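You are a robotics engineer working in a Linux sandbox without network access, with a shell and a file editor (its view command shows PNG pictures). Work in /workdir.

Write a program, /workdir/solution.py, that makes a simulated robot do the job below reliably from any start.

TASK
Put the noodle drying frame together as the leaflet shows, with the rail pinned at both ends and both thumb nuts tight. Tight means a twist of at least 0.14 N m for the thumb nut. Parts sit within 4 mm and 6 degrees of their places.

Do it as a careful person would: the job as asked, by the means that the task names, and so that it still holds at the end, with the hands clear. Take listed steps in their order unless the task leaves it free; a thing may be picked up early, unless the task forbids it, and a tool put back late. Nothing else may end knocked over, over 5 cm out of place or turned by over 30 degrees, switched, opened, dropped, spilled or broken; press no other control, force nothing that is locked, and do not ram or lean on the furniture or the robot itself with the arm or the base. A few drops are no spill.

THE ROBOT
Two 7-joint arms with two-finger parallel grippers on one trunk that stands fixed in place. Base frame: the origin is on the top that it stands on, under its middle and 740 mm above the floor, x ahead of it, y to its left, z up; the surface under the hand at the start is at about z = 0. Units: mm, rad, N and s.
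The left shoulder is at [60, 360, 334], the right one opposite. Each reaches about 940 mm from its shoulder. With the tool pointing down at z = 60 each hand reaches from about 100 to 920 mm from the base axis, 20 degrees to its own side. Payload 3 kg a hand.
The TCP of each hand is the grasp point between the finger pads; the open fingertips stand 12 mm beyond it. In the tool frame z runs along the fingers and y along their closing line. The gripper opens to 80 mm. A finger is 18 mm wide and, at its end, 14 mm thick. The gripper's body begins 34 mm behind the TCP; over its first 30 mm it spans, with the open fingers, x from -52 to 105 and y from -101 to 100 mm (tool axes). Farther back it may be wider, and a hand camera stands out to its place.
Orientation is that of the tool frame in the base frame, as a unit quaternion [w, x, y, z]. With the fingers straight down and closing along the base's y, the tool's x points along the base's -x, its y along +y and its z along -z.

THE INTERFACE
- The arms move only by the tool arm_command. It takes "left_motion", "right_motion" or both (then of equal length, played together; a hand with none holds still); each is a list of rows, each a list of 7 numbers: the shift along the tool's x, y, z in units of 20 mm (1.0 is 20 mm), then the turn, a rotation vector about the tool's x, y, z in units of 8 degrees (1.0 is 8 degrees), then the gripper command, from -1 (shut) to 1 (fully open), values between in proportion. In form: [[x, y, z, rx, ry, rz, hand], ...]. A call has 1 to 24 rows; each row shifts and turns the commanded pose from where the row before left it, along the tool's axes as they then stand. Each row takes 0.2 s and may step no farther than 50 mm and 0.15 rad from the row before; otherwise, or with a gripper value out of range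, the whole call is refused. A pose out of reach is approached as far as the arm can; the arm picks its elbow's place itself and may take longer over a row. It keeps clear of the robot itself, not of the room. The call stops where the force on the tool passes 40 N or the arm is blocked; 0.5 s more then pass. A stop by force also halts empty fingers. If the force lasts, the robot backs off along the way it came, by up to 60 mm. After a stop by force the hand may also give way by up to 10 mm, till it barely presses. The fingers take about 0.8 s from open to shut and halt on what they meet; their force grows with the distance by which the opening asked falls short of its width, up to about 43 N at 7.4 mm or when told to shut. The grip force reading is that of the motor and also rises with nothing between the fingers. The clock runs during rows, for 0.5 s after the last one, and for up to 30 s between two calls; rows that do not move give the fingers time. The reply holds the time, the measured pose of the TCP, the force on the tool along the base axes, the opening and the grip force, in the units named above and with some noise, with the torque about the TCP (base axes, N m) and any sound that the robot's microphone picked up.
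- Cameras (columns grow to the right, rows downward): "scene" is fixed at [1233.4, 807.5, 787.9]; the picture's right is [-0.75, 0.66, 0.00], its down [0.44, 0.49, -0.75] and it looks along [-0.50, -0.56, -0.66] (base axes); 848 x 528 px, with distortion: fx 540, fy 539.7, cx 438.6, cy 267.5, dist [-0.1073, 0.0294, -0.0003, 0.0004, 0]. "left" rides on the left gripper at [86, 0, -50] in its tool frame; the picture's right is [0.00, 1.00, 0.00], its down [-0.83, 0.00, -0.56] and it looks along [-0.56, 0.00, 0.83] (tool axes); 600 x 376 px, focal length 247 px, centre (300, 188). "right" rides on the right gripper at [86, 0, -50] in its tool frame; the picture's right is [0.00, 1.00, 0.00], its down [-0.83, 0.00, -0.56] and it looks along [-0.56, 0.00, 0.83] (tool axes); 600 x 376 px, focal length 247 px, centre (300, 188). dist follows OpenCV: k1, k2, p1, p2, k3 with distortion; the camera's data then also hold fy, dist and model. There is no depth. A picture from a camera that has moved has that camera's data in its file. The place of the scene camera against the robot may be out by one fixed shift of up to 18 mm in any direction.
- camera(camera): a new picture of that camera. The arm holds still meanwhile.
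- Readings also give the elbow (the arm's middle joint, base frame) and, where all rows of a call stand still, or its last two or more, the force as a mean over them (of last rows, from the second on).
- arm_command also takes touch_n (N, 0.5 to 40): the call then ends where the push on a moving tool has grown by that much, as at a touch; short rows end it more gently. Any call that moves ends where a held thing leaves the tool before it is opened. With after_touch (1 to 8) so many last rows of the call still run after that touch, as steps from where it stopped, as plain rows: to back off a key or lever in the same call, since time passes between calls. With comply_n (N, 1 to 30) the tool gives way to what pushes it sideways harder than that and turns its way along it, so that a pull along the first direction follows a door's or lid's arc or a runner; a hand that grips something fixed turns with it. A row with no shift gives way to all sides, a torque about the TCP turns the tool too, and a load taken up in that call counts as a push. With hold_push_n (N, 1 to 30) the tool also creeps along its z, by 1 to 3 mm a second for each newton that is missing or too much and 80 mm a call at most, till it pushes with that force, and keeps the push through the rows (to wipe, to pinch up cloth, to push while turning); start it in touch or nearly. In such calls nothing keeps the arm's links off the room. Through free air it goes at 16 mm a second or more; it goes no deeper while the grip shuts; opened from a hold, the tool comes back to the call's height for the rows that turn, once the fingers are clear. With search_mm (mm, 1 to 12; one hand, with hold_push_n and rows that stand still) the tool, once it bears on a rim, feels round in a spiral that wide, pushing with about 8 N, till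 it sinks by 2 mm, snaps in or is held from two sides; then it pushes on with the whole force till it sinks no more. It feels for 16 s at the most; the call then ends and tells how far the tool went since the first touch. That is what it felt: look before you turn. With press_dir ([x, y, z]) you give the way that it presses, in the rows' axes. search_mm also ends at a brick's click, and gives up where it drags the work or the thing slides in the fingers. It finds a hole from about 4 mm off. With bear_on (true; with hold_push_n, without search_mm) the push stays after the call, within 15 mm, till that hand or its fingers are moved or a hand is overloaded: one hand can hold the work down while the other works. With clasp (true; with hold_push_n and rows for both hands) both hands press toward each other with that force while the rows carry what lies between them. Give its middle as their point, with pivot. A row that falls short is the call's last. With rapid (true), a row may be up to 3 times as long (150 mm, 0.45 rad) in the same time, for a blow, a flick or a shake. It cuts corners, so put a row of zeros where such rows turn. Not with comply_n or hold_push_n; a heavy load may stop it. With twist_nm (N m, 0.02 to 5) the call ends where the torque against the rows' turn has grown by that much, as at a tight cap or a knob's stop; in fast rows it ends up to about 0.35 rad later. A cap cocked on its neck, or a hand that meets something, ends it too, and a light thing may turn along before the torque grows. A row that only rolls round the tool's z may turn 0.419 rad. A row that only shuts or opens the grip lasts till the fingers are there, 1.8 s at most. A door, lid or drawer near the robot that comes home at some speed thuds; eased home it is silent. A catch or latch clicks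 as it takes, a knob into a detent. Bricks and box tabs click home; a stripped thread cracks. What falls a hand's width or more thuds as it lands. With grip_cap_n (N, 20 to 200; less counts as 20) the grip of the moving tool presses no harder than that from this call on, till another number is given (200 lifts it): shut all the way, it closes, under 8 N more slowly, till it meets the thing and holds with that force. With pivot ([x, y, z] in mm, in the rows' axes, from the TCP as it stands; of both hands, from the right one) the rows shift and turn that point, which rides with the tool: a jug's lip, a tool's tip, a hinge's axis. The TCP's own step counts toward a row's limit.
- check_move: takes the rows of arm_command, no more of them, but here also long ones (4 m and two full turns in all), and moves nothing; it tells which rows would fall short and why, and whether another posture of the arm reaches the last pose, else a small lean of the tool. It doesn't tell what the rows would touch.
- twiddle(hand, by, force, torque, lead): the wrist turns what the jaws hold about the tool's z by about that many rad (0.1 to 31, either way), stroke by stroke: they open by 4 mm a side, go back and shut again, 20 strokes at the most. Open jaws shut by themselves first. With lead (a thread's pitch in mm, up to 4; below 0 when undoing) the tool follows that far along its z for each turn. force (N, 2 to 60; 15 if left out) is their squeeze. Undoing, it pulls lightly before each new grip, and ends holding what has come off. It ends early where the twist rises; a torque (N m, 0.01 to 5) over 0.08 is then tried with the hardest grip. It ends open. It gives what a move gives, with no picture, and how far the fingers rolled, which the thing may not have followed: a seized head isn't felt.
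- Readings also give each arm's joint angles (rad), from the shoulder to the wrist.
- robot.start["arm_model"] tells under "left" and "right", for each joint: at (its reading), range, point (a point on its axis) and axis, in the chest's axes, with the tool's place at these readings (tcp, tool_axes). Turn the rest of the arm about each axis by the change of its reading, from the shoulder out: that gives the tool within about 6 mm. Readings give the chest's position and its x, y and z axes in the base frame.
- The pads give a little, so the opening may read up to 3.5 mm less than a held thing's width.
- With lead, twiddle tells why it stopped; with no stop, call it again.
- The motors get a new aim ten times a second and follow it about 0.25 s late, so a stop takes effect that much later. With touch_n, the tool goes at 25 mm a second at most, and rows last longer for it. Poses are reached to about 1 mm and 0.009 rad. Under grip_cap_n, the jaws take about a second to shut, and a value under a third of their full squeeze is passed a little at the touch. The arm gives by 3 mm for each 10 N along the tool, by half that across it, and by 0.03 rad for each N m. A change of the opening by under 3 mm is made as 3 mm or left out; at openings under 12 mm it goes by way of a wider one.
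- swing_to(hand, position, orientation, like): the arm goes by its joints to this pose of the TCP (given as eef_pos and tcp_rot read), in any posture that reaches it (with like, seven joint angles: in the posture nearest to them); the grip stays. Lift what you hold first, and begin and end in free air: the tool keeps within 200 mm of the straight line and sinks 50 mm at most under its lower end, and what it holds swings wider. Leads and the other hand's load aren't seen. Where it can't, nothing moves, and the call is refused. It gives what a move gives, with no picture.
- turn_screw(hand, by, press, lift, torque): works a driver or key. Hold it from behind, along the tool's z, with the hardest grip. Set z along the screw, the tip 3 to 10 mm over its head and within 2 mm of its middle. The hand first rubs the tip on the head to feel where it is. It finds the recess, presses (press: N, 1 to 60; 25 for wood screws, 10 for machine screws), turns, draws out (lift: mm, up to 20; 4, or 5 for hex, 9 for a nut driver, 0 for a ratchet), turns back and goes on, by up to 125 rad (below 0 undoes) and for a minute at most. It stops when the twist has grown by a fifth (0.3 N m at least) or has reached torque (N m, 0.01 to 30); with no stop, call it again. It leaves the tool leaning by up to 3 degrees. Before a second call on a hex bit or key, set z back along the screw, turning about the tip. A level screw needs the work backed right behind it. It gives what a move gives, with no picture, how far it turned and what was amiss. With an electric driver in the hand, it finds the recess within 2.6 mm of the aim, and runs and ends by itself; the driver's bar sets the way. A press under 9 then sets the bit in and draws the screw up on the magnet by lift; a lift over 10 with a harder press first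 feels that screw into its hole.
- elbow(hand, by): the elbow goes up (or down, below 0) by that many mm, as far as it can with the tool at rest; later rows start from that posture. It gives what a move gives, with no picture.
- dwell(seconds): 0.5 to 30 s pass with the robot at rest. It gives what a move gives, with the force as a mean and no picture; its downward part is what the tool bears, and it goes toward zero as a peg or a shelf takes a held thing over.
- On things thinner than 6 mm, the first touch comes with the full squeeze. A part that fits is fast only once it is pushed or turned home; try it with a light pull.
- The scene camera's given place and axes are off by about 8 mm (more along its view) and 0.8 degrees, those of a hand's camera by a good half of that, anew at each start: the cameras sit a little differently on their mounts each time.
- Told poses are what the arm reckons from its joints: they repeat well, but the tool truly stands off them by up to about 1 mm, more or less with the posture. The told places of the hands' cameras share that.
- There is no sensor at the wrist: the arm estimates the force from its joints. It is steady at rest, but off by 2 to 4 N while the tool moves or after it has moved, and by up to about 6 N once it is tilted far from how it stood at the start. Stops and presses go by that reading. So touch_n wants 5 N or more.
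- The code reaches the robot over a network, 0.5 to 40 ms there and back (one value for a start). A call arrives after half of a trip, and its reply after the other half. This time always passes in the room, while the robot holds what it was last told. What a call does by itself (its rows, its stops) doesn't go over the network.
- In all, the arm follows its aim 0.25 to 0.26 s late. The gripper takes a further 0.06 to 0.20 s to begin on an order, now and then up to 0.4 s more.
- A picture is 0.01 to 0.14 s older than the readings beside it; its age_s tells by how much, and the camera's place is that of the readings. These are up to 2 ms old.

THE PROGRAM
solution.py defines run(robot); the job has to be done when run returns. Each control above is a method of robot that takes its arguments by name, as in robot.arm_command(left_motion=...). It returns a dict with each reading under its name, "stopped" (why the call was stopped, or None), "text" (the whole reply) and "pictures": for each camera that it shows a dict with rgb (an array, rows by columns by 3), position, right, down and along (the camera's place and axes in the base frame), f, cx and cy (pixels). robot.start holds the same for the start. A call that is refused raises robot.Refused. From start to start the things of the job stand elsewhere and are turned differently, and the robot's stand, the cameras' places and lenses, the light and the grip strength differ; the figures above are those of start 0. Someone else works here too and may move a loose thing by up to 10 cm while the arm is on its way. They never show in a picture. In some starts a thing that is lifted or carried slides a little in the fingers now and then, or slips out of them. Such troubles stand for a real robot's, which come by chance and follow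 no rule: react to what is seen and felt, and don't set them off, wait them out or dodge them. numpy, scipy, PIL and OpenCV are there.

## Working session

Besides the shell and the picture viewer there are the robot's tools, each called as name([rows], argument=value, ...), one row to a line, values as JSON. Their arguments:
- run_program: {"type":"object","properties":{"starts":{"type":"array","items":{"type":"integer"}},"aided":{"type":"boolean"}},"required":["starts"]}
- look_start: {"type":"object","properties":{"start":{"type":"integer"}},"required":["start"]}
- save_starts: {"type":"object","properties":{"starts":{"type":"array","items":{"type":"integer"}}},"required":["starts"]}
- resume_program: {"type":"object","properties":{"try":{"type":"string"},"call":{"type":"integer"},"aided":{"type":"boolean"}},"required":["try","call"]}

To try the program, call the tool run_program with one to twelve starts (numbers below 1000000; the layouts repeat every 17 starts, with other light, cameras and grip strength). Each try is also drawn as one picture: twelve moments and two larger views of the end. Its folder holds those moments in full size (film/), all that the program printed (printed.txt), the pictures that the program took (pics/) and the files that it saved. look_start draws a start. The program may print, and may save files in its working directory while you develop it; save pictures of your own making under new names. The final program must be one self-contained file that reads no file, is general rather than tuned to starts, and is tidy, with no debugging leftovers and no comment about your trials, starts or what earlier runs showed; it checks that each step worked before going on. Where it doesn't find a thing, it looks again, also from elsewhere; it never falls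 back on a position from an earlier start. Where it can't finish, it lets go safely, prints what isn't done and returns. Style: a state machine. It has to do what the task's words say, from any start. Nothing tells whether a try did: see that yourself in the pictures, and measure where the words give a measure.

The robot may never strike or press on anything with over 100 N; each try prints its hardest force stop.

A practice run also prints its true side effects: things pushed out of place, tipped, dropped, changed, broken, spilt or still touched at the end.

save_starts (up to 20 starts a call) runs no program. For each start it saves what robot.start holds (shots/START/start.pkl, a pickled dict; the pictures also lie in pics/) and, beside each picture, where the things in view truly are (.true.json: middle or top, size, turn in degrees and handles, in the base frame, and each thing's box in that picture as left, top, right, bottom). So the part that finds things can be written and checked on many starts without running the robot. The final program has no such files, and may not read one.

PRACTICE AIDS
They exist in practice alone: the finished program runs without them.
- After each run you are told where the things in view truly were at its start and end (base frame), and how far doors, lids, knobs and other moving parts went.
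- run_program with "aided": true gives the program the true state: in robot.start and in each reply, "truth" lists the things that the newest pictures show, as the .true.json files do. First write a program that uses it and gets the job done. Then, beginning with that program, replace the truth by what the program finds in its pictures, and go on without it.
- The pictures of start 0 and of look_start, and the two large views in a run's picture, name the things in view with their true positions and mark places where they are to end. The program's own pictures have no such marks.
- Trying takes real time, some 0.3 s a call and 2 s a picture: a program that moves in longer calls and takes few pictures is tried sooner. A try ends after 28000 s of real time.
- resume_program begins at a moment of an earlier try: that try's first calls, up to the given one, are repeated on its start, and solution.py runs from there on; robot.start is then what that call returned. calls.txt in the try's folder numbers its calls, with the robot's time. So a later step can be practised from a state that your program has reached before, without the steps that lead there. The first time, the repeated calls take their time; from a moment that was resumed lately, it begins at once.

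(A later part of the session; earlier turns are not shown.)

```bash
cd /workdir && cat src/f_hands.py src/g_cell.py
```

```text
# ----------------------------------------------------------------------------
# The hands: readings and moves
# ----------------------------------------------------------------------------

class Trouble(Exception):
    """A step did not work out."""


class NoRoom(Trouble):
    """An arm has no way to where it is wanted."""


def tool_turn(yaw, tilt):
    """The tool pointing down, tilted about its closing line and turned about the
    vertical. With a tilt above 0 the camera swings down and looks flatter."""
    return turn(Z, yaw) @ turn(Y, -tilt) @ DOWN


def between(waypoints, step, degrees):
    """Poses that lead through the waypoints by steps no larger than these."""
    poses = [waypoints[0]]
    for a, b in zip(waypoints, waypoints[1:]):
        distance, angle = apart(a, b)
        count = max(1, int(np.ceil(max(distance / step, angle / degrees))))
        poses += [blend(a, b, (k + 1) / count) for k in range(count)]
    return poses


class Hand:
    def __init__(self, robot, name, report):
        self.robot, self.name, self.report = robot, name, report
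        self.arm = Arm(robot.start, name)
        self.read(robot.start)
        self.aim = self.pose                # the commanded pose
        self.opening = self.gap             # the commanded opening
        self.told_mount = inverse(self.pose) @ camera_pose(robot.start["pictures"][name])
        self.mount = Node(self.told_mount, name)
        self.side = 1 if name == "left" else -1
        self.load, self.held_width, self.parked = None, 0.0, False

    def read(self, reply):
        def reading(key):
            return np.array(reply[f"{self.name}_{key}"], float)

        self.pose = pose(Rotation.from_quat(np.roll(reading("tcp_rot"), -1)).as_matrix(), reading("eef_pos"))
        self.joints, self.force, self.moment = reading("joint angles"), reading("ft_force"), reading("moment")
        self.gap = float(np.clip(reading("finger_gap"), 0, OPEN))

    def call(self, control, **arguments):
        reply = getattr(self.robot, control)(**arguments)
        self.report(reply)
        distance, angle = apart(self.aim, self.pose)
        if reply["stopped"] or distance > 6 or angle > 3:
            self.aim = self.pose
        if self.load and self.gap < self.held_width - 6.5:
            raise Trouble(f"the {self.load.kind} has slipped out of the fingers")
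        return reply

    def load_bulk(self):
        return self.load.shape.hull.moved(self.load.local) if self.load else Boxes()

    def hand_bulk(self):
        return self.arm.hand_bulk(self.gap, self.load_bulk())

    def bulk(self):
        return self.arm.bulk(self.joints, self.hand_bulk())

    def glide(self, *targets, step=30.0, rest=0, **options):
        """Straight moves of the tool through the targets; tells why they stopped, if they did."""
        poses = between([self.aim, *targets], step, min(step / 5 + 1, 7.5))
        poses += poses[-1:] * rest
        for first in range(0, len(poses) - 1, 24):
            chunk = poses[first:first + 25]
            moves = [inverse(a) @ b for a, b in zip(chunk, chunk[1:])]
            rows = [np.r_[m[:3, 3] / 20, np.degrees(spin_of(m)) / 8, self.opening / 40 - 1].tolist() for m in moves]
            self.aim = chunk[-1]
            stopped = self.call("arm_command", **{f"{self.name}_motion": rows}, **options)["stopped"]
            if stopped or self.aim is not chunk[-1]:
                return stopped or "the arm fell short"
        return None

    def set_fingers(self, opening):
        self.opening = float(np.clip(opening, 0, OPEN))
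        self.glide(self.aim, rest=1)

    def open(self):
        if self.opening < OPEN - 1:
            self.set_fingers(OPEN)

    def swing(self, joints, target=None):
        """One move by the joints, cut into legs where the tool would stray or sink or it is refused."""
        track = self.arm.forward(np.linspace(self.joints, joints, 17))[:, :3, 3]
        stray = np.linalg.norm(track - np.linspace(track[0], track[-1], 17), axis=1).max()
        if stray < 150 and track[:, 2].min() > track[[0, -1], 2].min() - 35:
            before, self.aim = self.aim, self.arm.forward(joints) if target is None else target
            orientation = np.roll(Rotation.from_matrix(self.aim[:3, :3]).as_quat(), 1)
            try:
                stopped = self.call("swing_to", hand=self.name, position=self.aim[:3, 3].tolist(),
                                    orientation=orientation.tolist(), like=np.asarray(joints).tolist())["stopped"]
            except self.robot.Refused as refusal:
                self.aim = before
                if np.abs(joints - self.joints).max() < 0.3:
                    raise Trouble(f"the {self.name} arm would not swing: {refusal}") from None
            else:
                if stopped or np.abs(joints - self.joints).max() > 0.5:
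                    raise Trouble(f"the {self.name} arm did not get there: {stopped or 'it took another posture'}")
                return
        self.swing((self.joints + joints) / 2)
        self.swing(joints, target)
# ----------------------------------------------------------------------------
# The workplace: what stands where, looking at it and moving among it
# ----------------------------------------------------------------------------

KIT = {"block": 1, "upright": 2, "rail": 1, "arm": 2, "rod": 6, "pin": 2, "nut": 2}
REACH = ((-60, 980), (-850, 1000))   # the part of the table that is searched
HOVER = 45.0                         # height over a thing at which the hand stands by
RETREAT = 40.0                       # how far the hand draws back from a thing
TABLE = Boxes.spanning(((-900, 1600), both(1600), (-200, 0)))
BEHIND = Boxes.spanning(((-900, 120), both(190), (0, 1100)), ((-900, -60), both(1600), (0, 220)))


def slab(height):
    """Stands for all things on the table up to a height, till they are found."""
    return Boxes.spanning(((170, 1600), both(1600), (0, height)))


def bare_table(views):
    """Which points of a fine grid over the table the views show to be bare, and the table's extent."""
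    points = ground(REACH, 4)
    bare = np.any([sample(colour_map(view, "table"), view.project(points)) > 0.5 for view in views], axis=0)
    bare = cv2.medianBlur(bare.astype(np.uint8), 3)
    _, labels, sizes, _ = cv2.connectedComponentsWithStats(cv2.morphologyEx(bare, cv2.MORPH_OPEN, np.ones((5, 5))))
    if len(sizes) < 2:
        raise Trouble("the table is not in view")
    top = points[labels == 1 + sizes[1:, cv2.CC_STAT_AREA].argmax(), :2]
    return bare > 0, np.percentile(top, (0.5, 99.5), axis=0).T


def slanted(azimuth, slant):
    """A direction that is slanted from straight down toward an azimuth."""
    return carry(tool_turn(azimuth, slant), Z)


class Workplace:
    def __init__(self, robot):
        self.robot = robot
        self.hands = {name: Hand(robot, name, self.read) for name in HANDS}
        self.scene_mount = Node(camera_pose(robot.start["pictures"]["scene"]))
        self.table_colours = {}
        self.parts, self.plank = [], None
        self.moved = []                     # the parts that have been put down elsewhere
        self.last_seen = None               # where a thing was that has gone missing
        self.unseen = slab(270)
        self.felt = Boxes()                 # where the fingers have met something unknown
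        self.bare_table = self.table_top = None

    def read(self, reply):
        for hand in self.hands.values():
            hand.read(reply)

    def other(self, hand):
        return next(h for h in self.hands.values() if h is not hand)

    def tools(self):
        return {name: Node(hand.pose) for name, hand in self.hands.items()}

    def loose(self, kind=None):
        return [p for p in self.parts if p.parent is None and p.kind in KIT and kind in (None, p.kind)]

    def built(self):
        return [p for p in self.parts if isinstance(p.parent, Part)]

    def site(self):
        """The room that the finished frame takes up."""
        return Boxes.spanning((both(RAIL_END), both(108), (0, 236))).moved(self.plank.local)

    def missing(self, kind):
        return KIT[kind] - sum(p.kind == kind for p in self.parts)

    # -- moving about

    def obstacles(self, ignoring=()):
        """Everything that stands still: the table, the back of the robot and what is not held."""
        standing = [p for p in self.parts if p not in ignoring and not isinstance(p.parent, str)]
        return Boxes.joined([TABLE, BEHIND, self.unseen, self.felt] + [p.shape.hull.moved(p.world()) for p in standing])

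    def obstacles_for(self, hand):
        other = self.other(hand)
        return Boxes.joined([self.obstacles(), other.bulk().grown(8), other.arm.base])

    def travel(self, hand, joints, target):
        """Takes an arm through free air to a posture; what it holds is kept over the table."""
        hand.parked = False
        over = self.table_top + (70, -70) if hand.load else None
        for _ in range(4):
            path = hand.arm.path(hand.joints, joints, hand.hand_bulk(), self.obstacles_for(hand), over)
            if path is None:
                break
            for waypoint in path[1:-1]:
                hand.swing(waypoint)
                if np.abs(hand.joints - waypoint).max() > 0.1:
                    break
            else:
                return hand.swing(joints, target)
        raise NoRoom(f"no clear way for the {hand.name} arm")

    def go_to_best(self, hand, targets, costs, margin=20):
        """Takes the tool to the cheapest of the poses that leave it this much room, and opens empty fingers."""
        targets, obstacles = np.array(targets), self.obstacles_for(hand)
        room = hand.arm.hand_bulk(OPEN, hand.load_bulk()).moved(targets).gaps(obstacles, margin + 15).min(1)
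        costs = np.where(room >= margin, np.array(costs) + (margin + 15 - room) / 30, np.inf)
        order = [k for k in np.argsort(costs) if np.isfinite(costs[k])]
        for first in range(0, len(order), 48):
            batch = order[first:first + 48]
            strain, joints = hand.arm.postures(targets[batch, None], obstacles, hand.joints, 8)
            best = np.argmin(strain + costs[batch])
            if np.isfinite(strain[best]):
                self.travel(hand, joints[best, 0], targets[batch[best]])
                if not hand.load:
                    hand.open()
                return
        raise NoRoom(f"no room for the {hand.name} hand")

    def back_off(self, hand):
        """Draws a hand back or up, whichever gives it more room, if it needs any."""
        targets = np.array([hand.aim, hand.aim @ shift(0, 0, -RETREAT), shift(0, 0, RETREAT) @ hand.aim])
        room = hand.hand_bulk().moved(targets).gaps(self.obstacles_for(hand), 60).min(1)
        hand.glide(targets[room.argmax()], step=12, touch_n=20, rest=1)

    def park(self, hand):
        if not hand.parked:
            targets = [shift(330, hand.side * 720, 380) @ tool_turn(yaw, 0) for yaw in range(0, 360, 45)]
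            self.go_to_best(hand, targets, np.zeros(len(targets)))
            hand.parked = True

    # -- looking

    def picture(self, camera):
        picture = self.robot.camera(camera=camera)["pictures"][camera]
        mount, bulk = self.scene_mount, []
        for name, hand in self.hands.items():
            if name == camera:
                hand.pose, mount = camera_pose(picture) @ inverse(hand.told_mount), hand.mount
            else:
                bulk += [hand.arm.link_bulk(hand.joints).grown(-6), hand.arm.palm.moved(hand.pose), hand.arm.base]
            bulk.append(fingers(hand.gap).grown(1.5).moved(hand.pose))
        view = View(picture, mount, self.tools(), Boxes.joined(bulk))
        colour = table_colour(view)
        if colour is not None:
            self.table_colours[camera] = colour
        view.table_colour = self.table_colours.get(camera, next(iter(self.table_colours.values()), np.zeros(3)))
        return view

    def aim_camera(self, hand, point, directions, distance, cost=lambda tool: 0.0):
        """Has a hand's camera look at a point along one of the directions."""
        targets = [shift(point) @ aligned(-Z, direction) @ turn(Z, roll) @ DOWN @ shift(0, 0, -distance)
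                   @ inverse(hand.mount.local) for direction in directions for roll in range(0, 360, 30)]
        self.go_to_best(hand, targets, [cost(tool) for tool in targets])

    def view_of(self, hand, *aim):
        self.aim_camera(hand, *aim)
        return self.picture(hand.name)

    def view_from_above(self, hand, point, distance):
        directions = [-Z] + [slanted(azimuth, slant) for slant in (20, 40) for azimuth in range(0, 360, 45)]
        return self.view_of(hand, point, directions, distance,
                            lambda tool: angle_between((tool @ hand.mount.local)[:3, 2], -Z) / 10)

    def close_views(self):
        """Pictures from the hands that are at the work."""
        return [self.picture(name) for name, hand in self.hands.items() if not hand.parked]

    def watch(self, hand, points, tools):
        """Has the other hand look at points from the side, if it can keep clear of these poses of the hand."""
        watcher, middle = self.other(hand), points.mean(0)
        screens = Boxes.joined([hand.bulk()] + [p.shape.solid.moved(p.world()) for p in self.built()])

        def cost(tool):
            eye = (tool @ watcher.mount.local)[:3, 3]
            return 8 * screens.hide(points, eye).mean() + 3 * (1 - abs(unit(eye - middle) @ hand.pose[:3, 1]))

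        self.unseen = Boxes.joined([hand.hand_bulk().moved(tool) for tool in tools])
        with contextlib.suppress(NoRoom):
            self.aim_camera(watcher, middle, [slanted(azimuth, slant) for azimuth in range(0, 360, 20)
                                              for slant in (50, 70)], 210, cost)
        self.unseen = Boxes()

    def overview(self, attempt):
        """Pictures of the whole table from high up, from other places at each attempt."""
        for hand in self.hands.values():
            hand.glide(shift(0, 0, max(0, 380 - hand.pose[2, 3])) @ hand.pose, step=45)
        for hand in self.hands.values():
            self.park(hand)
        views = [self.picture("scene")]
        middle = (bare_table(views)[1][0, 1] - 295) * X + carry(turn(Z, 140 * attempt), 70 * X) * (attempt > 0)
        for hand in self.hands.values():
            self.park(self.other(hand))
            views += [self.view_from_above(hand, middle + hand.side * y * Y, 430) for y in (170, 500)]
        return views

    def views_round(self, point):
        """Three close pictures of a point from each hand, with the hand turned differently."""
        views, directions = [], [slanted(azimuth, 28) for azimuth in range(0, 360, 45)]
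        for hand in reversed(self.hands.values()):
            self.park(self.other(hand))
            turns = [hand.pose]
            for _ in range(3):
                views.append(self.view_of(hand, point, directions, 270,
                                          lambda tool: sum(max(0, 80 - apart(tool, t)[1]) for t in turns) / 15))
                turns.append(hand.pose)
        return views

    def survey(self, attempt):
        """Looks the table over, corrects the cameras and finds the things."""
        self.parts, self.unseen = [], slab(270)
        self.scene_mount.local = camera_pose(self.robot.start["pictures"]["scene"])
        for hand in self.hands.values():
            hand.mount.local = hand.told_mount
        wide = self.overview(attempt)
        leaflet = find_leaflet(wide)
        planks = [p for view in wide[1:] for p in find("plank", [view], [], REACH, 1, RESTS["plank"], ROUGH)]
        if not (leaflet and planks):
            raise Trouble("the plank and the leaflet are not both in view")
        plank = Part("plank", levelled(max(planks, key=lambda p: p.score).local))
        self.parts, self.unseen = [leaflet], slab(60)
        views = wide + self.views_round(plank.local[:3, 3])
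        agreeing = calibrate(views, plank, [leaflet])
        if wide[0] not in agreeing or any(sum(v.mount is h.mount for v in agreeing) < 3 for h in self.hands.values()):
            raise Trouble("the cameras do not agree about the plank")
        fit(views, [leaflet], {leaflet: FLAT}, [plank], (10, 6, 3, 1.5))
        self.parts, self.plank = [leaflet, plank], plank
        for kind in KIT:
            self.parts += find(kind, wide, self.parts, REACH, KIT[kind], RESTS[kind][:2 if kind == "pin" else 1])
        things = self.parts[1:]
        result = fit(views, things, {**dict.fromkeys(things, FLAT), **camera_leeway(views)}, self.parts)
        print('SURVEY',len(agreeing),shares(result),len(things),file=LOG)
        if result.share(plank) < 0.85:
            raise Trouble("the plank has not stayed where it was")
        self.bare_table, self.table_top = bare_table(wide)
        self.unseen = Boxes()

    def still_there(self, views, part):
        """Whether a loose thing lies where it did; close views follow it if it has crept."""
        close, before = [view for view in views if view.mount.parent], part.local
        if colour_fit(close, part, self.parts)[1] < 0.45:
            colour, shown = colour_fit(views, part, self.parts)
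            return shown < 0.6 or colour > 0.15
        if merit(views, part, self.parts, (2, 2, 0.3, 0.1, 0.1, 1.5)) > 0.5:
            part.local = before
            return True
        part.local = before
        search(views, part, self.parts, (7, 7, 0, 0, 0, 3))
        print('LOOSE',part.kind,six(before),six(part.local),file=LOG)
        return merit(views, part, self.parts, FLAT) > CONVINCING

    def check_loose(self, views, near=None):
        """Forgets the loose things that the views show to be gone, and tells which they are."""
        gone = [part for part in self.loose() if (near is None or length((part.local[:3, 3] - near)[:2]) < 330)
                and not self.still_there(views, part)]
        for part in gone:
            print('GONE',part.kind,six(part.local),file=LOG)
            self.forget(part)
        return gone

    def forget(self, part):
        self.last_seen = part.world(self.tools())[:3, 3]
        self.parts.remove(part)

    def seek(self):
        """Looks for the missing things, from over where one was last seen and then from elsewhere."""
        spots = [(750, 170), (600, -170), (600, 500), (600, -500), (350, 500), (350, -500), (750, -100)]
        if self.last_seen is not None:
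            x, y, _ = self.last_seen
            spots = [(x, y), (x - 130, y - 130), (x - 130, y + 130)] + spots
        self.unseen = slab(60)
        for x, y in spots:
            hand, views = self.hands["left" if y > 0 else "right"], []
            for aside in both(60):
                with contextlib.suppress(NoRoom):
                    self.park(self.other(hand))
                    views.append(self.view_from_above(hand, (min(x, 800), y + aside, 0), 330))
            views.append(self.picture("scene"))
            self.check_loose(views)
            for kind in filter(self.missing, KIT):
                self.parts += find(kind, views, self.parts, REACH, self.missing(kind))
            print('SEEK',x,y,[(p.kind,six(p.local).tolist(),round(p.score,2)) for p in self.parts[-2:] if hasattr(p,'score')],list(filter(self.missing, KIT)),file=LOG)
            if not any(self.missing(kind) for kind in KIT if kind != "block"):
                break
        self.unseen, self.last_seen = Boxes(), None
```

```bash
cd /workdir && cat src/h_picking.py
```

```text
# ----------------------------------------------------------------------------
# Choosing a grip and picking a part up
# ----------------------------------------------------------------------------

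def handling(**values):
    return SimpleNamespace(**values)


ANY_WAY_ROUND = [turn(Z, a) for a in range(0, 360, 15)]
END_FOR_END = [pose(), turn(Z, 180)]


def grips(stations, tilts, rise=0.0):
    return [(station, tilt, rise) for station in stations for tilt in tilts]


ROUND = {"pin": 18.0, "nut": 24.8, "rod": 12.0}     # widths
PIN_HEAD = [(8.5, -60, 0), (9.5, -52, 0), (8.5, -67, 0)]
TILTS = (0, -20, 20, -40)

# centre and axis: where and along what the part is gripped; bite: how far the fingertips reach
# below the centre; slack: opening over its width; grips: how far from the centre, with what tilt
# and how much higher, the best first; moving: grips that are good enough to move it elsewhere;
# seated: grips for a part that is in the frame; rests: the ways in which it may be put down.
# A rail or an arm that lies on the wrong face is stood on end, to be taken by its other faces,
# and a nut that lies upside down is tipped on to its rim.
HANDLING = {
    "upright": handling(centre=(0, 0, 55), axis=Z, bite=6, slack=(14, 8, 4), symmetry=END_FOR_END,
                        grips=grips([0], (20, 15, 10, 0)), moving=grips((0, 40, -40, 90), TILTS), seated=[],
                        rests=RESTS["upright"]),
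    "rail": handling(centre=(0, 0, 0), axis=X, bite=7.5, slack=(14, 8, 4),
                     symmetry=END_FOR_END + [turn(X, 180), turn(Y, 180)],
                     grips=grips([12 - RAIL_END], (25, 20, 15)) + grips([7], (-65, -72), RAIL_END - 18),
                     moving=grips((0, 60, 120), TILTS) + grips((0, 60, 120), (0, -20), 8) + [(-120, 20, 0)],
                     seated=[(-RAIL_END - 5, 25, 0), (RAIL_END + 5, -45, 0), (-25, 0, 0)],
                     rests=[RESTS["rail"][0], shift(0, 0, RAIL_END) @ turn(Y, 90), RESTS["rail"][1]]),
    "arm": handling(centre=(0, 0, 11), axis=Y, bite=8, slack=(14, 8, 4), symmetry=END_FOR_END,
                    grips=grips([0], (0, -12, 12, -24, 24)) + [(4, -75, 0), (-4, 75, 0), (4, -66, 0)],
                    moving=grips((47, 77, -77), TILTS) + grips((47, 77), [0], 8), seated=[],
                    rests=[pose(), shift(0, 0, 108) @ turn(X, 90) @ shift(0, 0, -11), *RESTS["arm"][1:]]),
    "pin": handling(centre=(0, 0, 10), axis=Z, bite=6, slack=(14, 8, 4), symmetry=ANY_WAY_ROUND,
                    grips=PIN_HEAD + [(-5, 20, 0), (-5, 10, 0), (-10, 20, 0), (-13, 25, 0)],
                    moving=PIN_HEAD + grips((0, -5), TILTS), seated=PIN_HEAD, rests=RESTS["pin"]),
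    "nut": handling(centre=(0, 0, 8), axis=Z, bite=4, slack=(14, 8, 4), symmetry=ANY_WAY_ROUND,
                    grips=grips([0], (0, -15, 25)) + [(3, -35, 0), (4, -45, 0)],
                    moving=grips([0], (0, -15, -25)) + [(0, 25, -1.5), (3, -35, 0), (4, -45, 0), (3, -50, -1)],
                    seated=[(0, 0, 0)],
                    rests=RESTS["nut"][:2] + [shift(0, 0, 14) @ turn(Y, 105) @ shift(0, 0, -8), RESTS["nut"][2]]),
    "rod": handling(centre=(0, 0, 0), axis=X, bite=4.5, slack=(12, 5), symmetry=END_FOR_END,
                    grips=grips((0, 30, 60), (0, -15, 15, -30)), moving=grips((0, 70, 130, -130), TILTS),
                    seated=grips((0, 40), (0, -15)), rests=RESTS["rod"][1:2]),
}


def fingertip_depth(tilt):
    """How far the lowest corner of the fingers stands under the TCP."""
    return 12 * np.cos(np.radians(tilt)) + 9 * abs(np.sin(np.radians(tilt)))


def width_of(part, local):
    """The width between the fingers of a part whose pose is given in the tool's axes."""
    return ROUND.get(part.kind) or float(np.ptp(corners(part.shape.hull.moved(local))[..., 1]))


def between_pads(part, local):
    """A held part's pose once the pads have squared and centred it."""
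    h = HANDLING[part.kind]
    if part.kind in ROUND:
        axis = local[:3, :3] @ h.axis
        square = aligned(axis, axis * (1, 0, 1))
    else:
        across = local[:3, np.abs(local[1, :3]).argmax()]
        square = aligned(across, Y * np.sign(across[1]))
    local = square @ local
    return shift(0, -carry(local, h.centre)[1], 0) @ local


def grip_groups(part, choices):
    """Groups of equivalent tool poses on a resting part, each with its cost."""
    h, T = HANDLING[part.kind], part.world()
    centre, axis = carry(T, h.centre), T[:3, :3] @ h.axis
    if abs(axis[2]) < 0.7:
        groups = [(way, [heading(way)]) for way in (axis, -axis)]
    else:
        yaws = heading(T[:3, np.abs(T[2, :3]).argmin()]) + np.arange(0, 360, 15)
        groups = [(X, yaws)] if part.kind in ROUND else [(X, [yaw]) for yaw in yaws[::6]]
    for (k, (station, tilt, rise)), (way, yaws) in itertools.product(enumerate(choices), groups):
        height = max(centre[2] + station * way[2] - h.bite + rise, 2.5) + fingertip_depth(tilt)
        yield 0.3 * min(k, 8), [shift(*centre[:2], height) @ turn(Z, yaw) @ shift(station * length(way[:2]), 0, 0)
                                @ tool_turn(0, tilt) for yaw in yaws]


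def best_route(hand, routes, opening, obstacles, near=None, tries=14):
    """Of the routes of the tool, the one that the arm follows best: cost, index, first posture."""
    routes = np.array(routes)
    bulk = hand.arm.hand_bulk(opening).moved(routes)
    gaps = bulk.gaps(obstacles, 8)
    costs = np.where(gaps.min((1, 2)) > 0.8, (8 - gaps[..., :len(hand.arm.palm)].min((1, 2))) / 8, np.inf)
    usable = np.flatnonzero(np.isfinite(costs))
    if not len(usable):
        return np.inf, None, None
    strain, joints = hand.arm.postures(routes[usable], obstacles, near, tries)
    best = np.argmin(strain + costs[usable])
    return strain[best] + costs[usable[best]], usable[best], joints[best, 0]


def tool_routes(part, grip, paths):
    """The tool's routes that take a part so gripped along one of the paths, any way round."""
    routes = [[T @ S @ grip for T in path] for path in paths for S in HANDLING[part.kind].symmetry]
    return [route + [route[-1] @ shift(0, 0, -RETREAT)] for route in routes]


def covered(place, part):
    """Whether another part lies on a loose one."""
    others = Boxes.joined([p.shape.solid.moved(p.local) for p in place.loose() if p is not part and p.kind != "block"])
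    lifted = np.array([shift(0, 0, rise) @ part.local for rise in (10, 20, 30)])
    return part.parent is None and part.shape.solid.moved(lifted).gaps(others).min() < -3


def pick_options(place, part, choices):
    """Yields the ways in which a hand can take a resting part."""
    obstacles = place.obstacles(ignoring=[part])
    own, pads = part.shape.hull.moved(part.world()), Boxes.spanning((both(9), both(4), (-6, 12)))
    for cost, tools in [] if covered(place, part) else grip_groups(part, choices):
        local = inverse(tools[0]) @ part.world()
        width, span = width_of(part, between_pads(part, local)), width_of(part, local)
        routes = [[shift(0, 0, rise) @ tool for rise in (HOVER + 10, 25, 12, 0)] for tool in tools]
        for hand in place.hands.values():
            if hand.arm.palm.moved(tools[0]).gaps(own).min() < 0.5 or pads.moved(tools[0]).gaps(own).min() > -3:
                continue
            for k, slack in enumerate(HANDLING[part.kind].slack):
                strain, best, joints = best_route(hand, routes, span + slack, obstacles, hand.joints)
                if np.isfinite(strain):
                    yield SimpleNamespace(cost=cost + strain + k, hand=hand, part=part, width=width, joints=joints,
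                                          opening=span + slack, grip=inverse(part.world()) @ tools[best], rest=None)
                    break


def best_option(place, options, paths):
    """Of the ways to take a part, the best from which the hand can go on along one of the paths."""
    best = None
    for option in sorted(options, key=lambda o: o.cost):
        if best is None or option.cost < best.cost:
            routes = tool_routes(option.part, option.grip, paths)
            cost = option.cost + best_route(option.hand, routes, option.width + 5, place.obstacles([option.part]))[0]
            if np.isfinite(cost) and (best is None or cost < best.cost):
                best = SimpleNamespace(**{**vars(option), "cost": cost})
    return best


def plan_pick(place, part, paths):
    return best_option(place, pick_options(place, part, HANDLING[part.kind].grips), paths)


IN_HAND = (0.5, 0.3, 0.5, 0.25, 0.3, 0.25)      # leeway of a held part, in the tool's axes
SLID = (3, 0.4, 3, 0.4, 4, 0.4)                 # the same once it has slid


def search_close(views, part, others, spans):
    """A search in close views, which do not show the ends of a rod."""
    before = part.local
    search(views, part, others, spans)
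    if part.kind == "rod":
        part.local = part.local @ shift((inverse(part.local) @ before)[0, 3], 0, 0)


def approach(place, plan):
    """Takes the open hand to over a part, as planned."""
    hand = plan.hand
    place.park(place.other(hand))
    hand.open()
    place.travel(hand, plan.joints, shift(0, 0, HOVER + 10) @ plan.part.world() @ plan.grip)


def descend(place, plan):
    """Lowers the fingers round the part."""
    hand, tool = plan.hand, plan.part.world() @ plan.grip
    hand.opening = plan.opening
    hand.glide(shift(0, 0, HOVER) @ tool, rest=3)
    if hand.glide(shift(0, 0, 18) @ tool, tool, step=5, rest=1, touch_n=15):
        hand.glide(shift(0, 0, HOVER) @ tool, step=12)
        if plan.part.parent is None:
            place.felt = Boxes.joined([place.felt, fingers(plan.opening).grown(-3).moved(tool)])
        raise Trouble(f"the hand met something over the {plan.part.kind}")


def take_hold(place, plan):
    hand = plan.hand
    descend(place, plan)
    hand.set_fingers(0)
    if abs(hand.gap - plan.width + 1.5) > 3.5:
        hand.set_fingers(plan.opening)
        raise Trouble(f"the fingers missed the {plan.part.kind}")
    hand.held_width = plan.width


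def pick_up(place, plan):
    """Takes a part as planned, after a close look at it, and lifts it."""
    hand, part = plan.hand, plan.part
    approach(place, plan)
    views = [place.picture(hand.name), place.picture("scene")]
    search_close(views[:1], part, place.parts, (4, 4, 0, 0, 0, 0))
    fit(views[:1], [part], {part: (1.5, 1.5, 0.7, 0.1, 0.1, 2)}, place.parts)
    if place.check_loose(views, part.local[:3, 3]):
        raise Trouble("something has been moved")
    take_hold(place, plan)
    place.felt = Boxes()
    part.attach(hand.name, between_pads(part, inverse(hand.pose) @ part.local))
    hand.load = part
    hand.glide(shift(0, 0, 10) @ hand.aim, shift(0, 0, HOVER + 10) @ hand.aim, step=15)


def onlookers(views, hand):
    """The leeway of the hands' poses in views from other hands than this one."""
    return {view.tools[view.mount.parent]: (1, 1, 1, 0.15, 0.15, 0.15) for view in views
            if view.mount.parent and not (hand and view.mount is hand.mount)}


def check_grip(place, hand, views):
    """Finds how the held part sits in the fingers, also where it has slid; tells whether it could."""
    part = hand.load
    first = fit(views, [part], {part: IN_HAND, **onlookers(views, hand)}, place.parts)
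    if first.share(part) < 0.85:
        slid = Part(part.kind, part.anchor, hand.name)
        others = [p for p in place.parts if p is not part]
        search_close(views, slid, others, (14, 0, 14, 0, 20, 0))
        second = fit(views, [slid], {slid: SLID, **onlookers(views, hand)}, others)
        if second.amount(slid) > 1.15 * first.amount(part) + 2:
            print('SLID',six(part.local),six(slid.local),first.share(part),second.share(slid),file=LOG)
            part.attach(hand.name, slid.local)
            return not second.under(0.45, slid)
    print('  grip',part.kind,round(first.share(part),2),round(first.amount(part)),file=LOG)
    return not first.under(0.45, part)


def let_go(hand, slack):
    """Opens the fingers a little and draws the hand back."""
    hand.load = None
    hand.set_fingers(hand.held_width + slack)
    hand.glide(hand.aim @ shift(0, 0, -15), hand.aim @ shift(0, 0, -RETREAT), step=12)


def bring(place, hand, paths):
    """Carries the held part to the start of the best path; tells which one that is and
    relabels the part so that it follows the path as it stands."""
    part = hand.load
    symmetry = HANDLING[part.kind].symmetry
    routes = tool_routes(part, inverse(part.local), paths)
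    cost, best, joints = best_route(hand, routes, hand.gap + 5, place.obstacles_for(hand), hand.joints, 40)
    if not np.isfinite(cost):
        raise NoRoom(f"the {part.kind} cannot be brought to its place as it is held")
    part.attach(hand.name, part.local @ inverse(symmetry[best % len(symmetry)]))
    place.travel(hand, joints, routes[best][0])
    return best // len(symmetry)


def set_down_path(rest):
    return [shift(0, 0, rise) @ rest for rise in (HOVER, 20, 1.5)]


def spare_rests(place, part, rest):
    """Poses in which a part would rest that way on bare table, with room round it
    and away from the table's edges, the handiest first."""
    turns = []
    for T in (turn(Z, yaw) @ rest for yaw in range(0, 360, 45)):
        if all(apart(T @ S, other)[1] > 10 for S in HANDLING[part.kind].symmetry for other in turns):
            turns.append(T)
    clear = 4 * cv2.distanceTransform(place.bare_table.astype(np.uint8), cv2.DIST_L2, 3)
    rests = np.array([shift(spot) @ T for spot in ground(REACH, 4)[::9, ::9][clear[::9, ::9] > 40] for T in turns])
    outlines = corners(part.shape.hull).reshape(-1, 3) @ rests[:, :2, :3].transpose(0, 2, 1) + rests[:, None, :2, 3]
    bare = sample(clear, (outlines - np.array(REACH)[:, 0]) / 4).min(1)
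    inside = np.minimum(outlines - place.table_top[:, 0], place.table_top[:, 1] - outlines).min((1, 2))
    others = [p.shape.hull.moved(p.local) for p in place.parts if p is not part and p.parent is None]
    room = part.shape.hull.moved(rests).gaps(Boxes.joined(others + [place.site()]), 100).min(1)
    stretch = np.min([np.linalg.norm(rests[:, :2, 3] - h.arm.points[0, :2], axis=1) for h in place.hands.values()], 0)
    distance = np.linalg.norm(rests[:, :2, 3] - part.world(place.tools())[:2, 3], axis=1)
    costs = distance / 4 + 2 * np.maximum(np.abs(stretch - 570) - 110, 0) - 2 * room - 3 * np.minimum(inside, 170)
    chosen = []
    for k in np.argsort(costs):
        if (room[k] > 35 and bare[k] > 30 and inside[k] > 60 and len(chosen) < 60
                and all(length(rests[k] - T) > 80 or length((rests[k] - T)[:3, :3]) > 0.1 for T in chosen)):
            chosen.append(rests[k])
    return chosen


def relays(place, part):
    """Yields, for each way in which a part may rest, the plans that put it down so on a spare spot."""
    options = list(pick_options(place, part, HANDLING[part.kind].moving))

    def plans(rests):
        misses = 0
        for rest in rests:
            plan = best_option(place, options, [set_down_path(rest)])
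            if plan:
                plan.rest = rest
                yield plan
            misses = 0 if plan else misses + 1
            if misses > 30:
                return

    for way in HANDLING[part.kind].rests if options else []:
        yield plans(spare_rests(place, part, way))


def plan_relay(place, part, paths, future=None, limit=np.inf):
    """A way to move a part to a spot from which it can be taken along one of the paths
    for less than the limit, once things stand as they do in the future workplace."""
    future = copy.copy(future or place)
    others = [p for p in future.parts if p is not part]
    for plans in relays(place, part):
        good = []
        for plan in plans:
            future.parts = others + [Part(part.kind, plan.rest)]
            onward = plan_pick(future, future.parts[-1], paths)
            if onward and onward.cost < limit:
                plan.cost += onward.cost
                good.append(plan)
                if len(good) == 4:
                    break
        if good:
            return min(good, key=lambda plan: plan.cost)
    return None


def plan_move(place, parts):
    """A way to move one of the parts that have not been moved yet to a spot with room round it."""
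    return next((plan for part in parts if part not in place.moved
                 for plans in relays(place, part) for plan in plans), None)


def set_down(place, hand, rests):
    """Puts the held part down on the table in one of the poses, and sees whether it stays there."""
    part = hand.load
    rest = rests[bring(place, hand, [set_down_path(T) for T in rests])]
    seen = check_grip(place, hand, [place.picture(hand.name)])
    tool = rest @ inverse(part.local)
    stopped = hand.glide(shift(0, 0, 12) @ tool, shift(0, 0, -1) @ tool, step=4, touch_n=7, rest=1)
    if seen and stopped and hand.pose[2, 3] > tool[2, 3] + 5:
        hand.glide(shift(0, 0, HOVER) @ tool, step=12)
        place.bare_table &= np.linalg.norm(ground(REACH, 4) - rest[:3, 3] * (1, 1, 0), axis=2) > 40
        raise Trouble(f"something is in the way where the {part.kind} was to be put down")
    part.attach(None, rest)
    place.moved.append(part)
    let_go(hand, 12)
    hand.open()
    place.check_loose([place.picture(hand.name), place.picture("scene")], rest[:3, 3])


def put_aside(place, hand):
    """Puts the held part down wherever there is room for it."""
    place.park(place.other(hand))
    for way in HANDLING[hand.load.kind].rests:
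        rests = spare_rests(place, hand.load, way)
        for first in range(0, len(rests), 5):
            with contextlib.suppress(NoRoom):
                return set_down(place, hand, rests[first:first + 5])
    raise Trouble(f"there is no room to put the {hand.load.kind} down")
```

```bash
cd /workdir && sed -n 1,240p src/i_joining.py
```

```text
# ----------------------------------------------------------------------------
# Putting parts into the frame
# ----------------------------------------------------------------------------

# Leeway of the plank on the table and of each part in its place
PLAY = {
    "plank": (1.5, 1.5, 0.7, 0.05, 0.05, 0.4),
    "upright": (0.4, 0.4, 0.4, 1, 1, 1),
    "rail": (1.5, 0.8, 0.5, 1, 0.3, 0.3),
    "pin": (0.5, 0.5, 0.5, 1, 1, 0.1),
    "arm": (0.4, 0.4, 0.4, 1, 1, 1.2),
    "nut": (0.3, 0.3, 1, 0.5, 0.5, 0.1),
    "rod": (2, 1.5, 1, 0.1, 0.4, 0.5),
}

# How far the parts that have more leeway than a fit takes up may have shifted between two looks
SLACK = {"plank": (24, 24, 0, 0, 0, 6), "upright": (0, 0, 0, 1.5, 2, 0), "rail": (5, 0, 0, 0, 0, 0)}

# Heights over the seat at which the part is looked at (hover), starts to go in (depth) and
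# stops (end); peek: how far it is held aside at first to show its place; corner: the corner
# that goes in first, leaning by lean degrees, dip deep and aside by lead, before it is slid
# home and set straight
ENTRIES = {
    "upright": handling(hover=41, depth=TENON, end=0, peek=5, corner=(8, 15, -TENON), lean=8, dip=2.2, lead=-1.3),
    "arm": handling(hover=50, depth=20, end=0, peek=45, corner=(8.5, 10.5, 0), lean=11, dip=1.8, lead=1.3),
    "pin": handling(hover=42, depth=30, end=0, peek=20, corner=None),
    "nut": handling(hover=27, depth=15, end=6, peek=0, corner=None),
    "rod": handling(hover=34, depth=10, end=0, peek=0, corner=None),
}
PIVOTING = (0.7, 0.3, 0.7, 0.25, 1.5, 0.25)                     # leeway of the rail or a pin in the fingers
NUDGES = ((0, 0), (0, 0), (0, -1), (0, 1), (1, 0), (-1, 0))     # aims of one try after another
PITCH = 1.0              # of the studs' thread
TIGHT = 0.22             # N m, the twist that the nuts are tightened with
ASTRAY = 2.3             # how far from its place a part is set right
AWKWARD = 3.5            # cost of a plan that is worth avoiding
RAIL_SHORT = 22.0        # how far short of its place the rail's first stroke ends


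class Slot:
    """A place in the frame: on which other place's part it sits, and where."""

    def __init__(self, kind, host, offset):
        self.kind, self.host, self.offset, self.part = kind, host, offset, None
        self.settled = False        # the part needs no more sliding or turning
        self.corrections = 0

    def seat(self):
        return self.host.part.world() @ self.offset

    def goal(self):
        """Where the part is to be taken: a pin takes the rail along to the middle."""
        return self.seat() @ shift(-self.host.error()[0] if self.kind == "pin" else 0, 0, 0)

    def fill(self, part, offset=pose()):
        self.part = part
        part.attach(self.host.part, self.offset @ offset)

    def error(self):
        """How far the part stands from its place."""
        return (inverse(self.offset) @ self.part.local)[:3, 3]


def frame_slots(plank):
    """The places in the leaflet's order."""
    base = SimpleNamespace(part=plank)
    uprights = [Slot("upright", base, shift(side * POST_X, 0, PLANK_TOP)) for side in both(1)]
    rail = Slot("rail", base, shift(0, 0, PLANK_TOP + WINDOW))
    height = PLANK_TOP + SHOULDER + NOTCH_FLOOR + ROD_RADIUS
    return (uprights + [rail] + [Slot("pin", rail, shift(side * PIN_X, 0, 8)) for side in both(1)]
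            + [Slot("arm", host, shift(0, 0, SHOULDER)) for host in uprights]
            + [Slot("nut", host, shift(0, 0, SHOULDER + ARM_TOP)) for host in uprights]
            + [Slot("rod", base, shift(0, y, height)) for y in NOTCHES])


def with_riders(place, part):
    return [part] + [other for other in place.parts if other.rides_on(part)]


def measure_frame(place, views, hand=None, wider=None):
    """Fits the frame as far as it is built, and what the hand holds, to the views."""
    plank, frame = place.plank, with_riders(place, place.plank)
    for part in frame:
        if part.kind in ("rail", "rod"):
            part.anchor = part.anchor @ shift((inverse(part.anchor) @ part.local)[0, 3], 0, 0)
    free = {part: PLAY[part.kind] for part in frame}
    if hand and hand.load:
        free[hand.load] = IN_HAND
    free.update(wider or {})
    parts = list(free)
    free.update(onlookers(views, hand))
    plank.local = levelled(plank.local)

    def poses():
        return {node: (node.local, node.anchor) for node in free}

    def restore(saved):
        for node in free:
            node.local, node.anchor = saved[node]

    before = poses()
    result = fit(views, parts, free, place.parts)
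    for part in (part for part in frame if part.kind in SLACK):
        group, fitted, enough = with_riders(place, part), poses(), 0.95 if part.kind == "rail" else 0.82
        if result.under(enough, part) or result.under(enough, *group):
            search(views, part, place.parts, SLACK[part.kind])
            if np.allclose(part.local, fitted[part][0]):
                continue
            if part.kind == "rail":
                part.anchor = part.local
            second = fit(views, parts, free, place.parts)
            if second.amount(*parts) > result.amount(*parts) + 1 + 0.04 * result.expected(*group):
                print('SHIFTED',part.kind,six(fitted[part][0]),six(part.local),round(result.amount(*parts)),round(second.amount(*parts)),file=LOG)
                result = second
            else:
                restore(fitted)
    if result.under(0.5, *frame):
        print('LOST FRAME',shares(result),file=LOG)
        restore(before)
        raise Trouble("the frame is not where it was")
    return result


def entry_paths(kind):
    """The ways in, as poses of the part relative to its seat: from where it is looked
    at, over the rim, and on till it sits."""
    e, paths = ENTRIES[kind], []
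    for sx, sy in itertools.product(both(1), both(1)) if e.corner else ((1, 1), (-1, 1)):
        start = [shift(-sx * e.peek, 0, e.hover), shift(0, 0, e.hover)]
        if not e.corner:
            paths.append(start + [shift(0, 0, e.depth + rise) for rise in (3, -4, -7)] + [shift(0, 0, e.end)])
            continue

        def leaning(share, aside, height):
            lean = pose(spin(np.radians(e.lean * share) * np.array([-sy, sx, 0])))
            return shift(sx * aside, sy * aside, e.depth + height) @ about(np.multiply(e.corner, (sx, sy, 1)), lean)

        home = -np.sign(e.lead)
        paths.append(start + [leaning(1, e.lead, 4), leaning(1, e.lead, -e.dip), leaning(1, home * 1.3, -e.dip),
                              leaning(0.5, home * 1.3, -e.dip - 1), leaning(0, home * 1.2, -e.dip - 3),
                              leaning(0, home, -e.dip - 7), shift(sx * home * 0.7, sy * home * 0.7, 0)])
    return paths


def paths_to(slot):
    if slot.kind == "rail":
        stroke = np.linspace(-RAIL_END - POST_X - 45, -RAIL_SHORT, 8)
        return [[slot.seat() @ S @ shift(x, 0, 0) for x in stroke] for S in END_FOR_END]
    return [[slot.goal() @ T for T in path] for path in entry_paths(slot.kind)]


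def foresee(place, kind):
    """The workplace as it will be when a kind of part is due, and that kind's slots."""
    future, slots = copy.copy(place), frame_slots(place.plank)
    earlier = list(itertools.takewhile(lambda slot: slot.kind != kind, slots))
    for slot in earlier:
        slot.fill(Part(slot.kind, pose()))
    future.parts = [p for p in place.parts if all(p.kind != s.kind for s in earlier)] + [s.part for s in earlier]
    return future, [slot for slot in slots if slot.kind == kind]


def pairings(place, slots):
    """Shares loose parts out among slots: (part, slot, plan), without a plan where it is out of reach."""
    parts = place.loose(slots[0].kind)
    plans = [[plan_pick(place, part, paths_to(slot)) for slot in slots] for part in parts]
    costs = np.reshape([[plan.cost if plan else 30.0 for plan in row] for row in plans], (len(parts), len(slots)))
    return [(parts[i], slots[j], plans[i][j]) for i, j in zip(*linear_sum_assignment(costs))]


def plan_clearing(place, parts):
    """A way to move aside another part that lies close to these."""
    wanted = Boxes.joined([part.shape.hull.moved(part.local) for part in parts])
    gaps = {part: part.shape.hull.moved(part.local).gaps(wanted, 60).min()
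            for part in place.loose() if part not in parts and part.kind != "block"}
    return plan_move(place, sorted((part for part in gaps if gaps[part] < 60), key=gaps.get))


def plan_fetching(place):
    """A way to move out, before the frame is in the way, a part that would be hard to reach."""
    for kind in ("nut", "pin", "arm", "rail"):
        future, slots = foresee(place, kind)
        for part, slot, direct in pairings(future, slots):
            cost = direct.cost if direct else np.inf
            hemmed_in = kind == "nut" and part.shape.hull.moved(part.local).gaps(place.site(), 130).min() < 130
            if part in place.moved or (cost < AWKWARD and not hemmed_in):
                continue
            print('FETCH',kind,cost,hemmed_in,file=LOG)
            plan = plan_relay(place, part, paths_to(slot), future, max(cost - 1, AWKWARD - 1))
            if not plan and not direct and not any(pick_options(future, part, HANDLING[kind].moving)):
                plan = plan_move(place, [part]) or plan_clearing(place, [part])
            if plan:
                return plan
    return None


def plan_step(place, slots):
    """The way to fill one of the slots, the harder of two first, else to make that possible."""
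    kind = slots[0].kind
    for first in range(0, len(slots), 2):
        ready = [(plan, slot) for _, slot, plan in pairings(place, slots[first:first + 2]) if plan]
        if ready:
            return (min if len(slots) > 2 else max)(ready, key=lambda pair: pair[0].cost)
    for slot, part in itertools.product(slots[:2], place.loose(kind)):
        plan = plan_relay(place, part, paths_to(slot))
        if plan:
            return plan, None
    plan = plan_move(place, place.loose(kind)) or plan_clearing(place, place.loose(kind))
    if not plan:
        place.felt = Boxes()
        raise Trouble(f"no {kind} can be taken to its place")
    return plan, None


def lower_into(place, hand, slot):
    """Brings the held part to its slot and sets it in from above. The other hand watches
    a pin, whose head hides its tip from the hand's own camera, and any second try."""
    part, entry = hand.load, ENTRIES[slot.kind]
    path = entry_paths(slot.kind)[bring(place, hand, paths_to(slot))]
    foot = part.shape.edges[:, 2].min()

    def tools(poses, aside=pose()):
        return [slot.goal() @ T @ aside @ inverse(part.local) for T in poses]

    def height():
        return (inverse(slot.seat()) @ hand.pose @ part.local)[2, 3]

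    for attempt, nudge in enumerate(NUDGES):
        if (attempt or slot.kind == "pin") and place.other(hand).parked:
            spots = np.array([carry(slot.goal() @ T, foot * Z) for T in (path[0], path[2])])
            place.watch(hand, spots, tools(path) + [tools(path)[-1] @ shift(0, 0, -RETREAT)])
        views = place.close_views()
        if not check_grip(place, hand, views):
            raise Trouble(f"the {part.kind} does not sit in the fingers as it should")
        result = measure_frame(place, views, hand, {part: PIVOTING} if slot.kind == "pin" else None)
        if result.under(0.4, *with_riders(place, slot.host.part)):
            raise Trouble(f"the place of the {part.kind} is not where it should be")
        off_centre = (inverse(slot.goal()) @ slot.seat())[0, 3]
        aside = shift(*nudge, 0) @ about(10 * Z, pose(spin(-off_centre / (SHANK + 10) * Y)))
        print('  aim inhand',six(part.local),'host',six(slot.host.part.local),file=LOG)
        hand.glide(*tools(path[1:3], aside), step=10, rest=1)
        print('  over',(inverse(slot.seat()) @ hand.pose @ part.local)[:3,3].round(1),hand.force,file=LOG)
```

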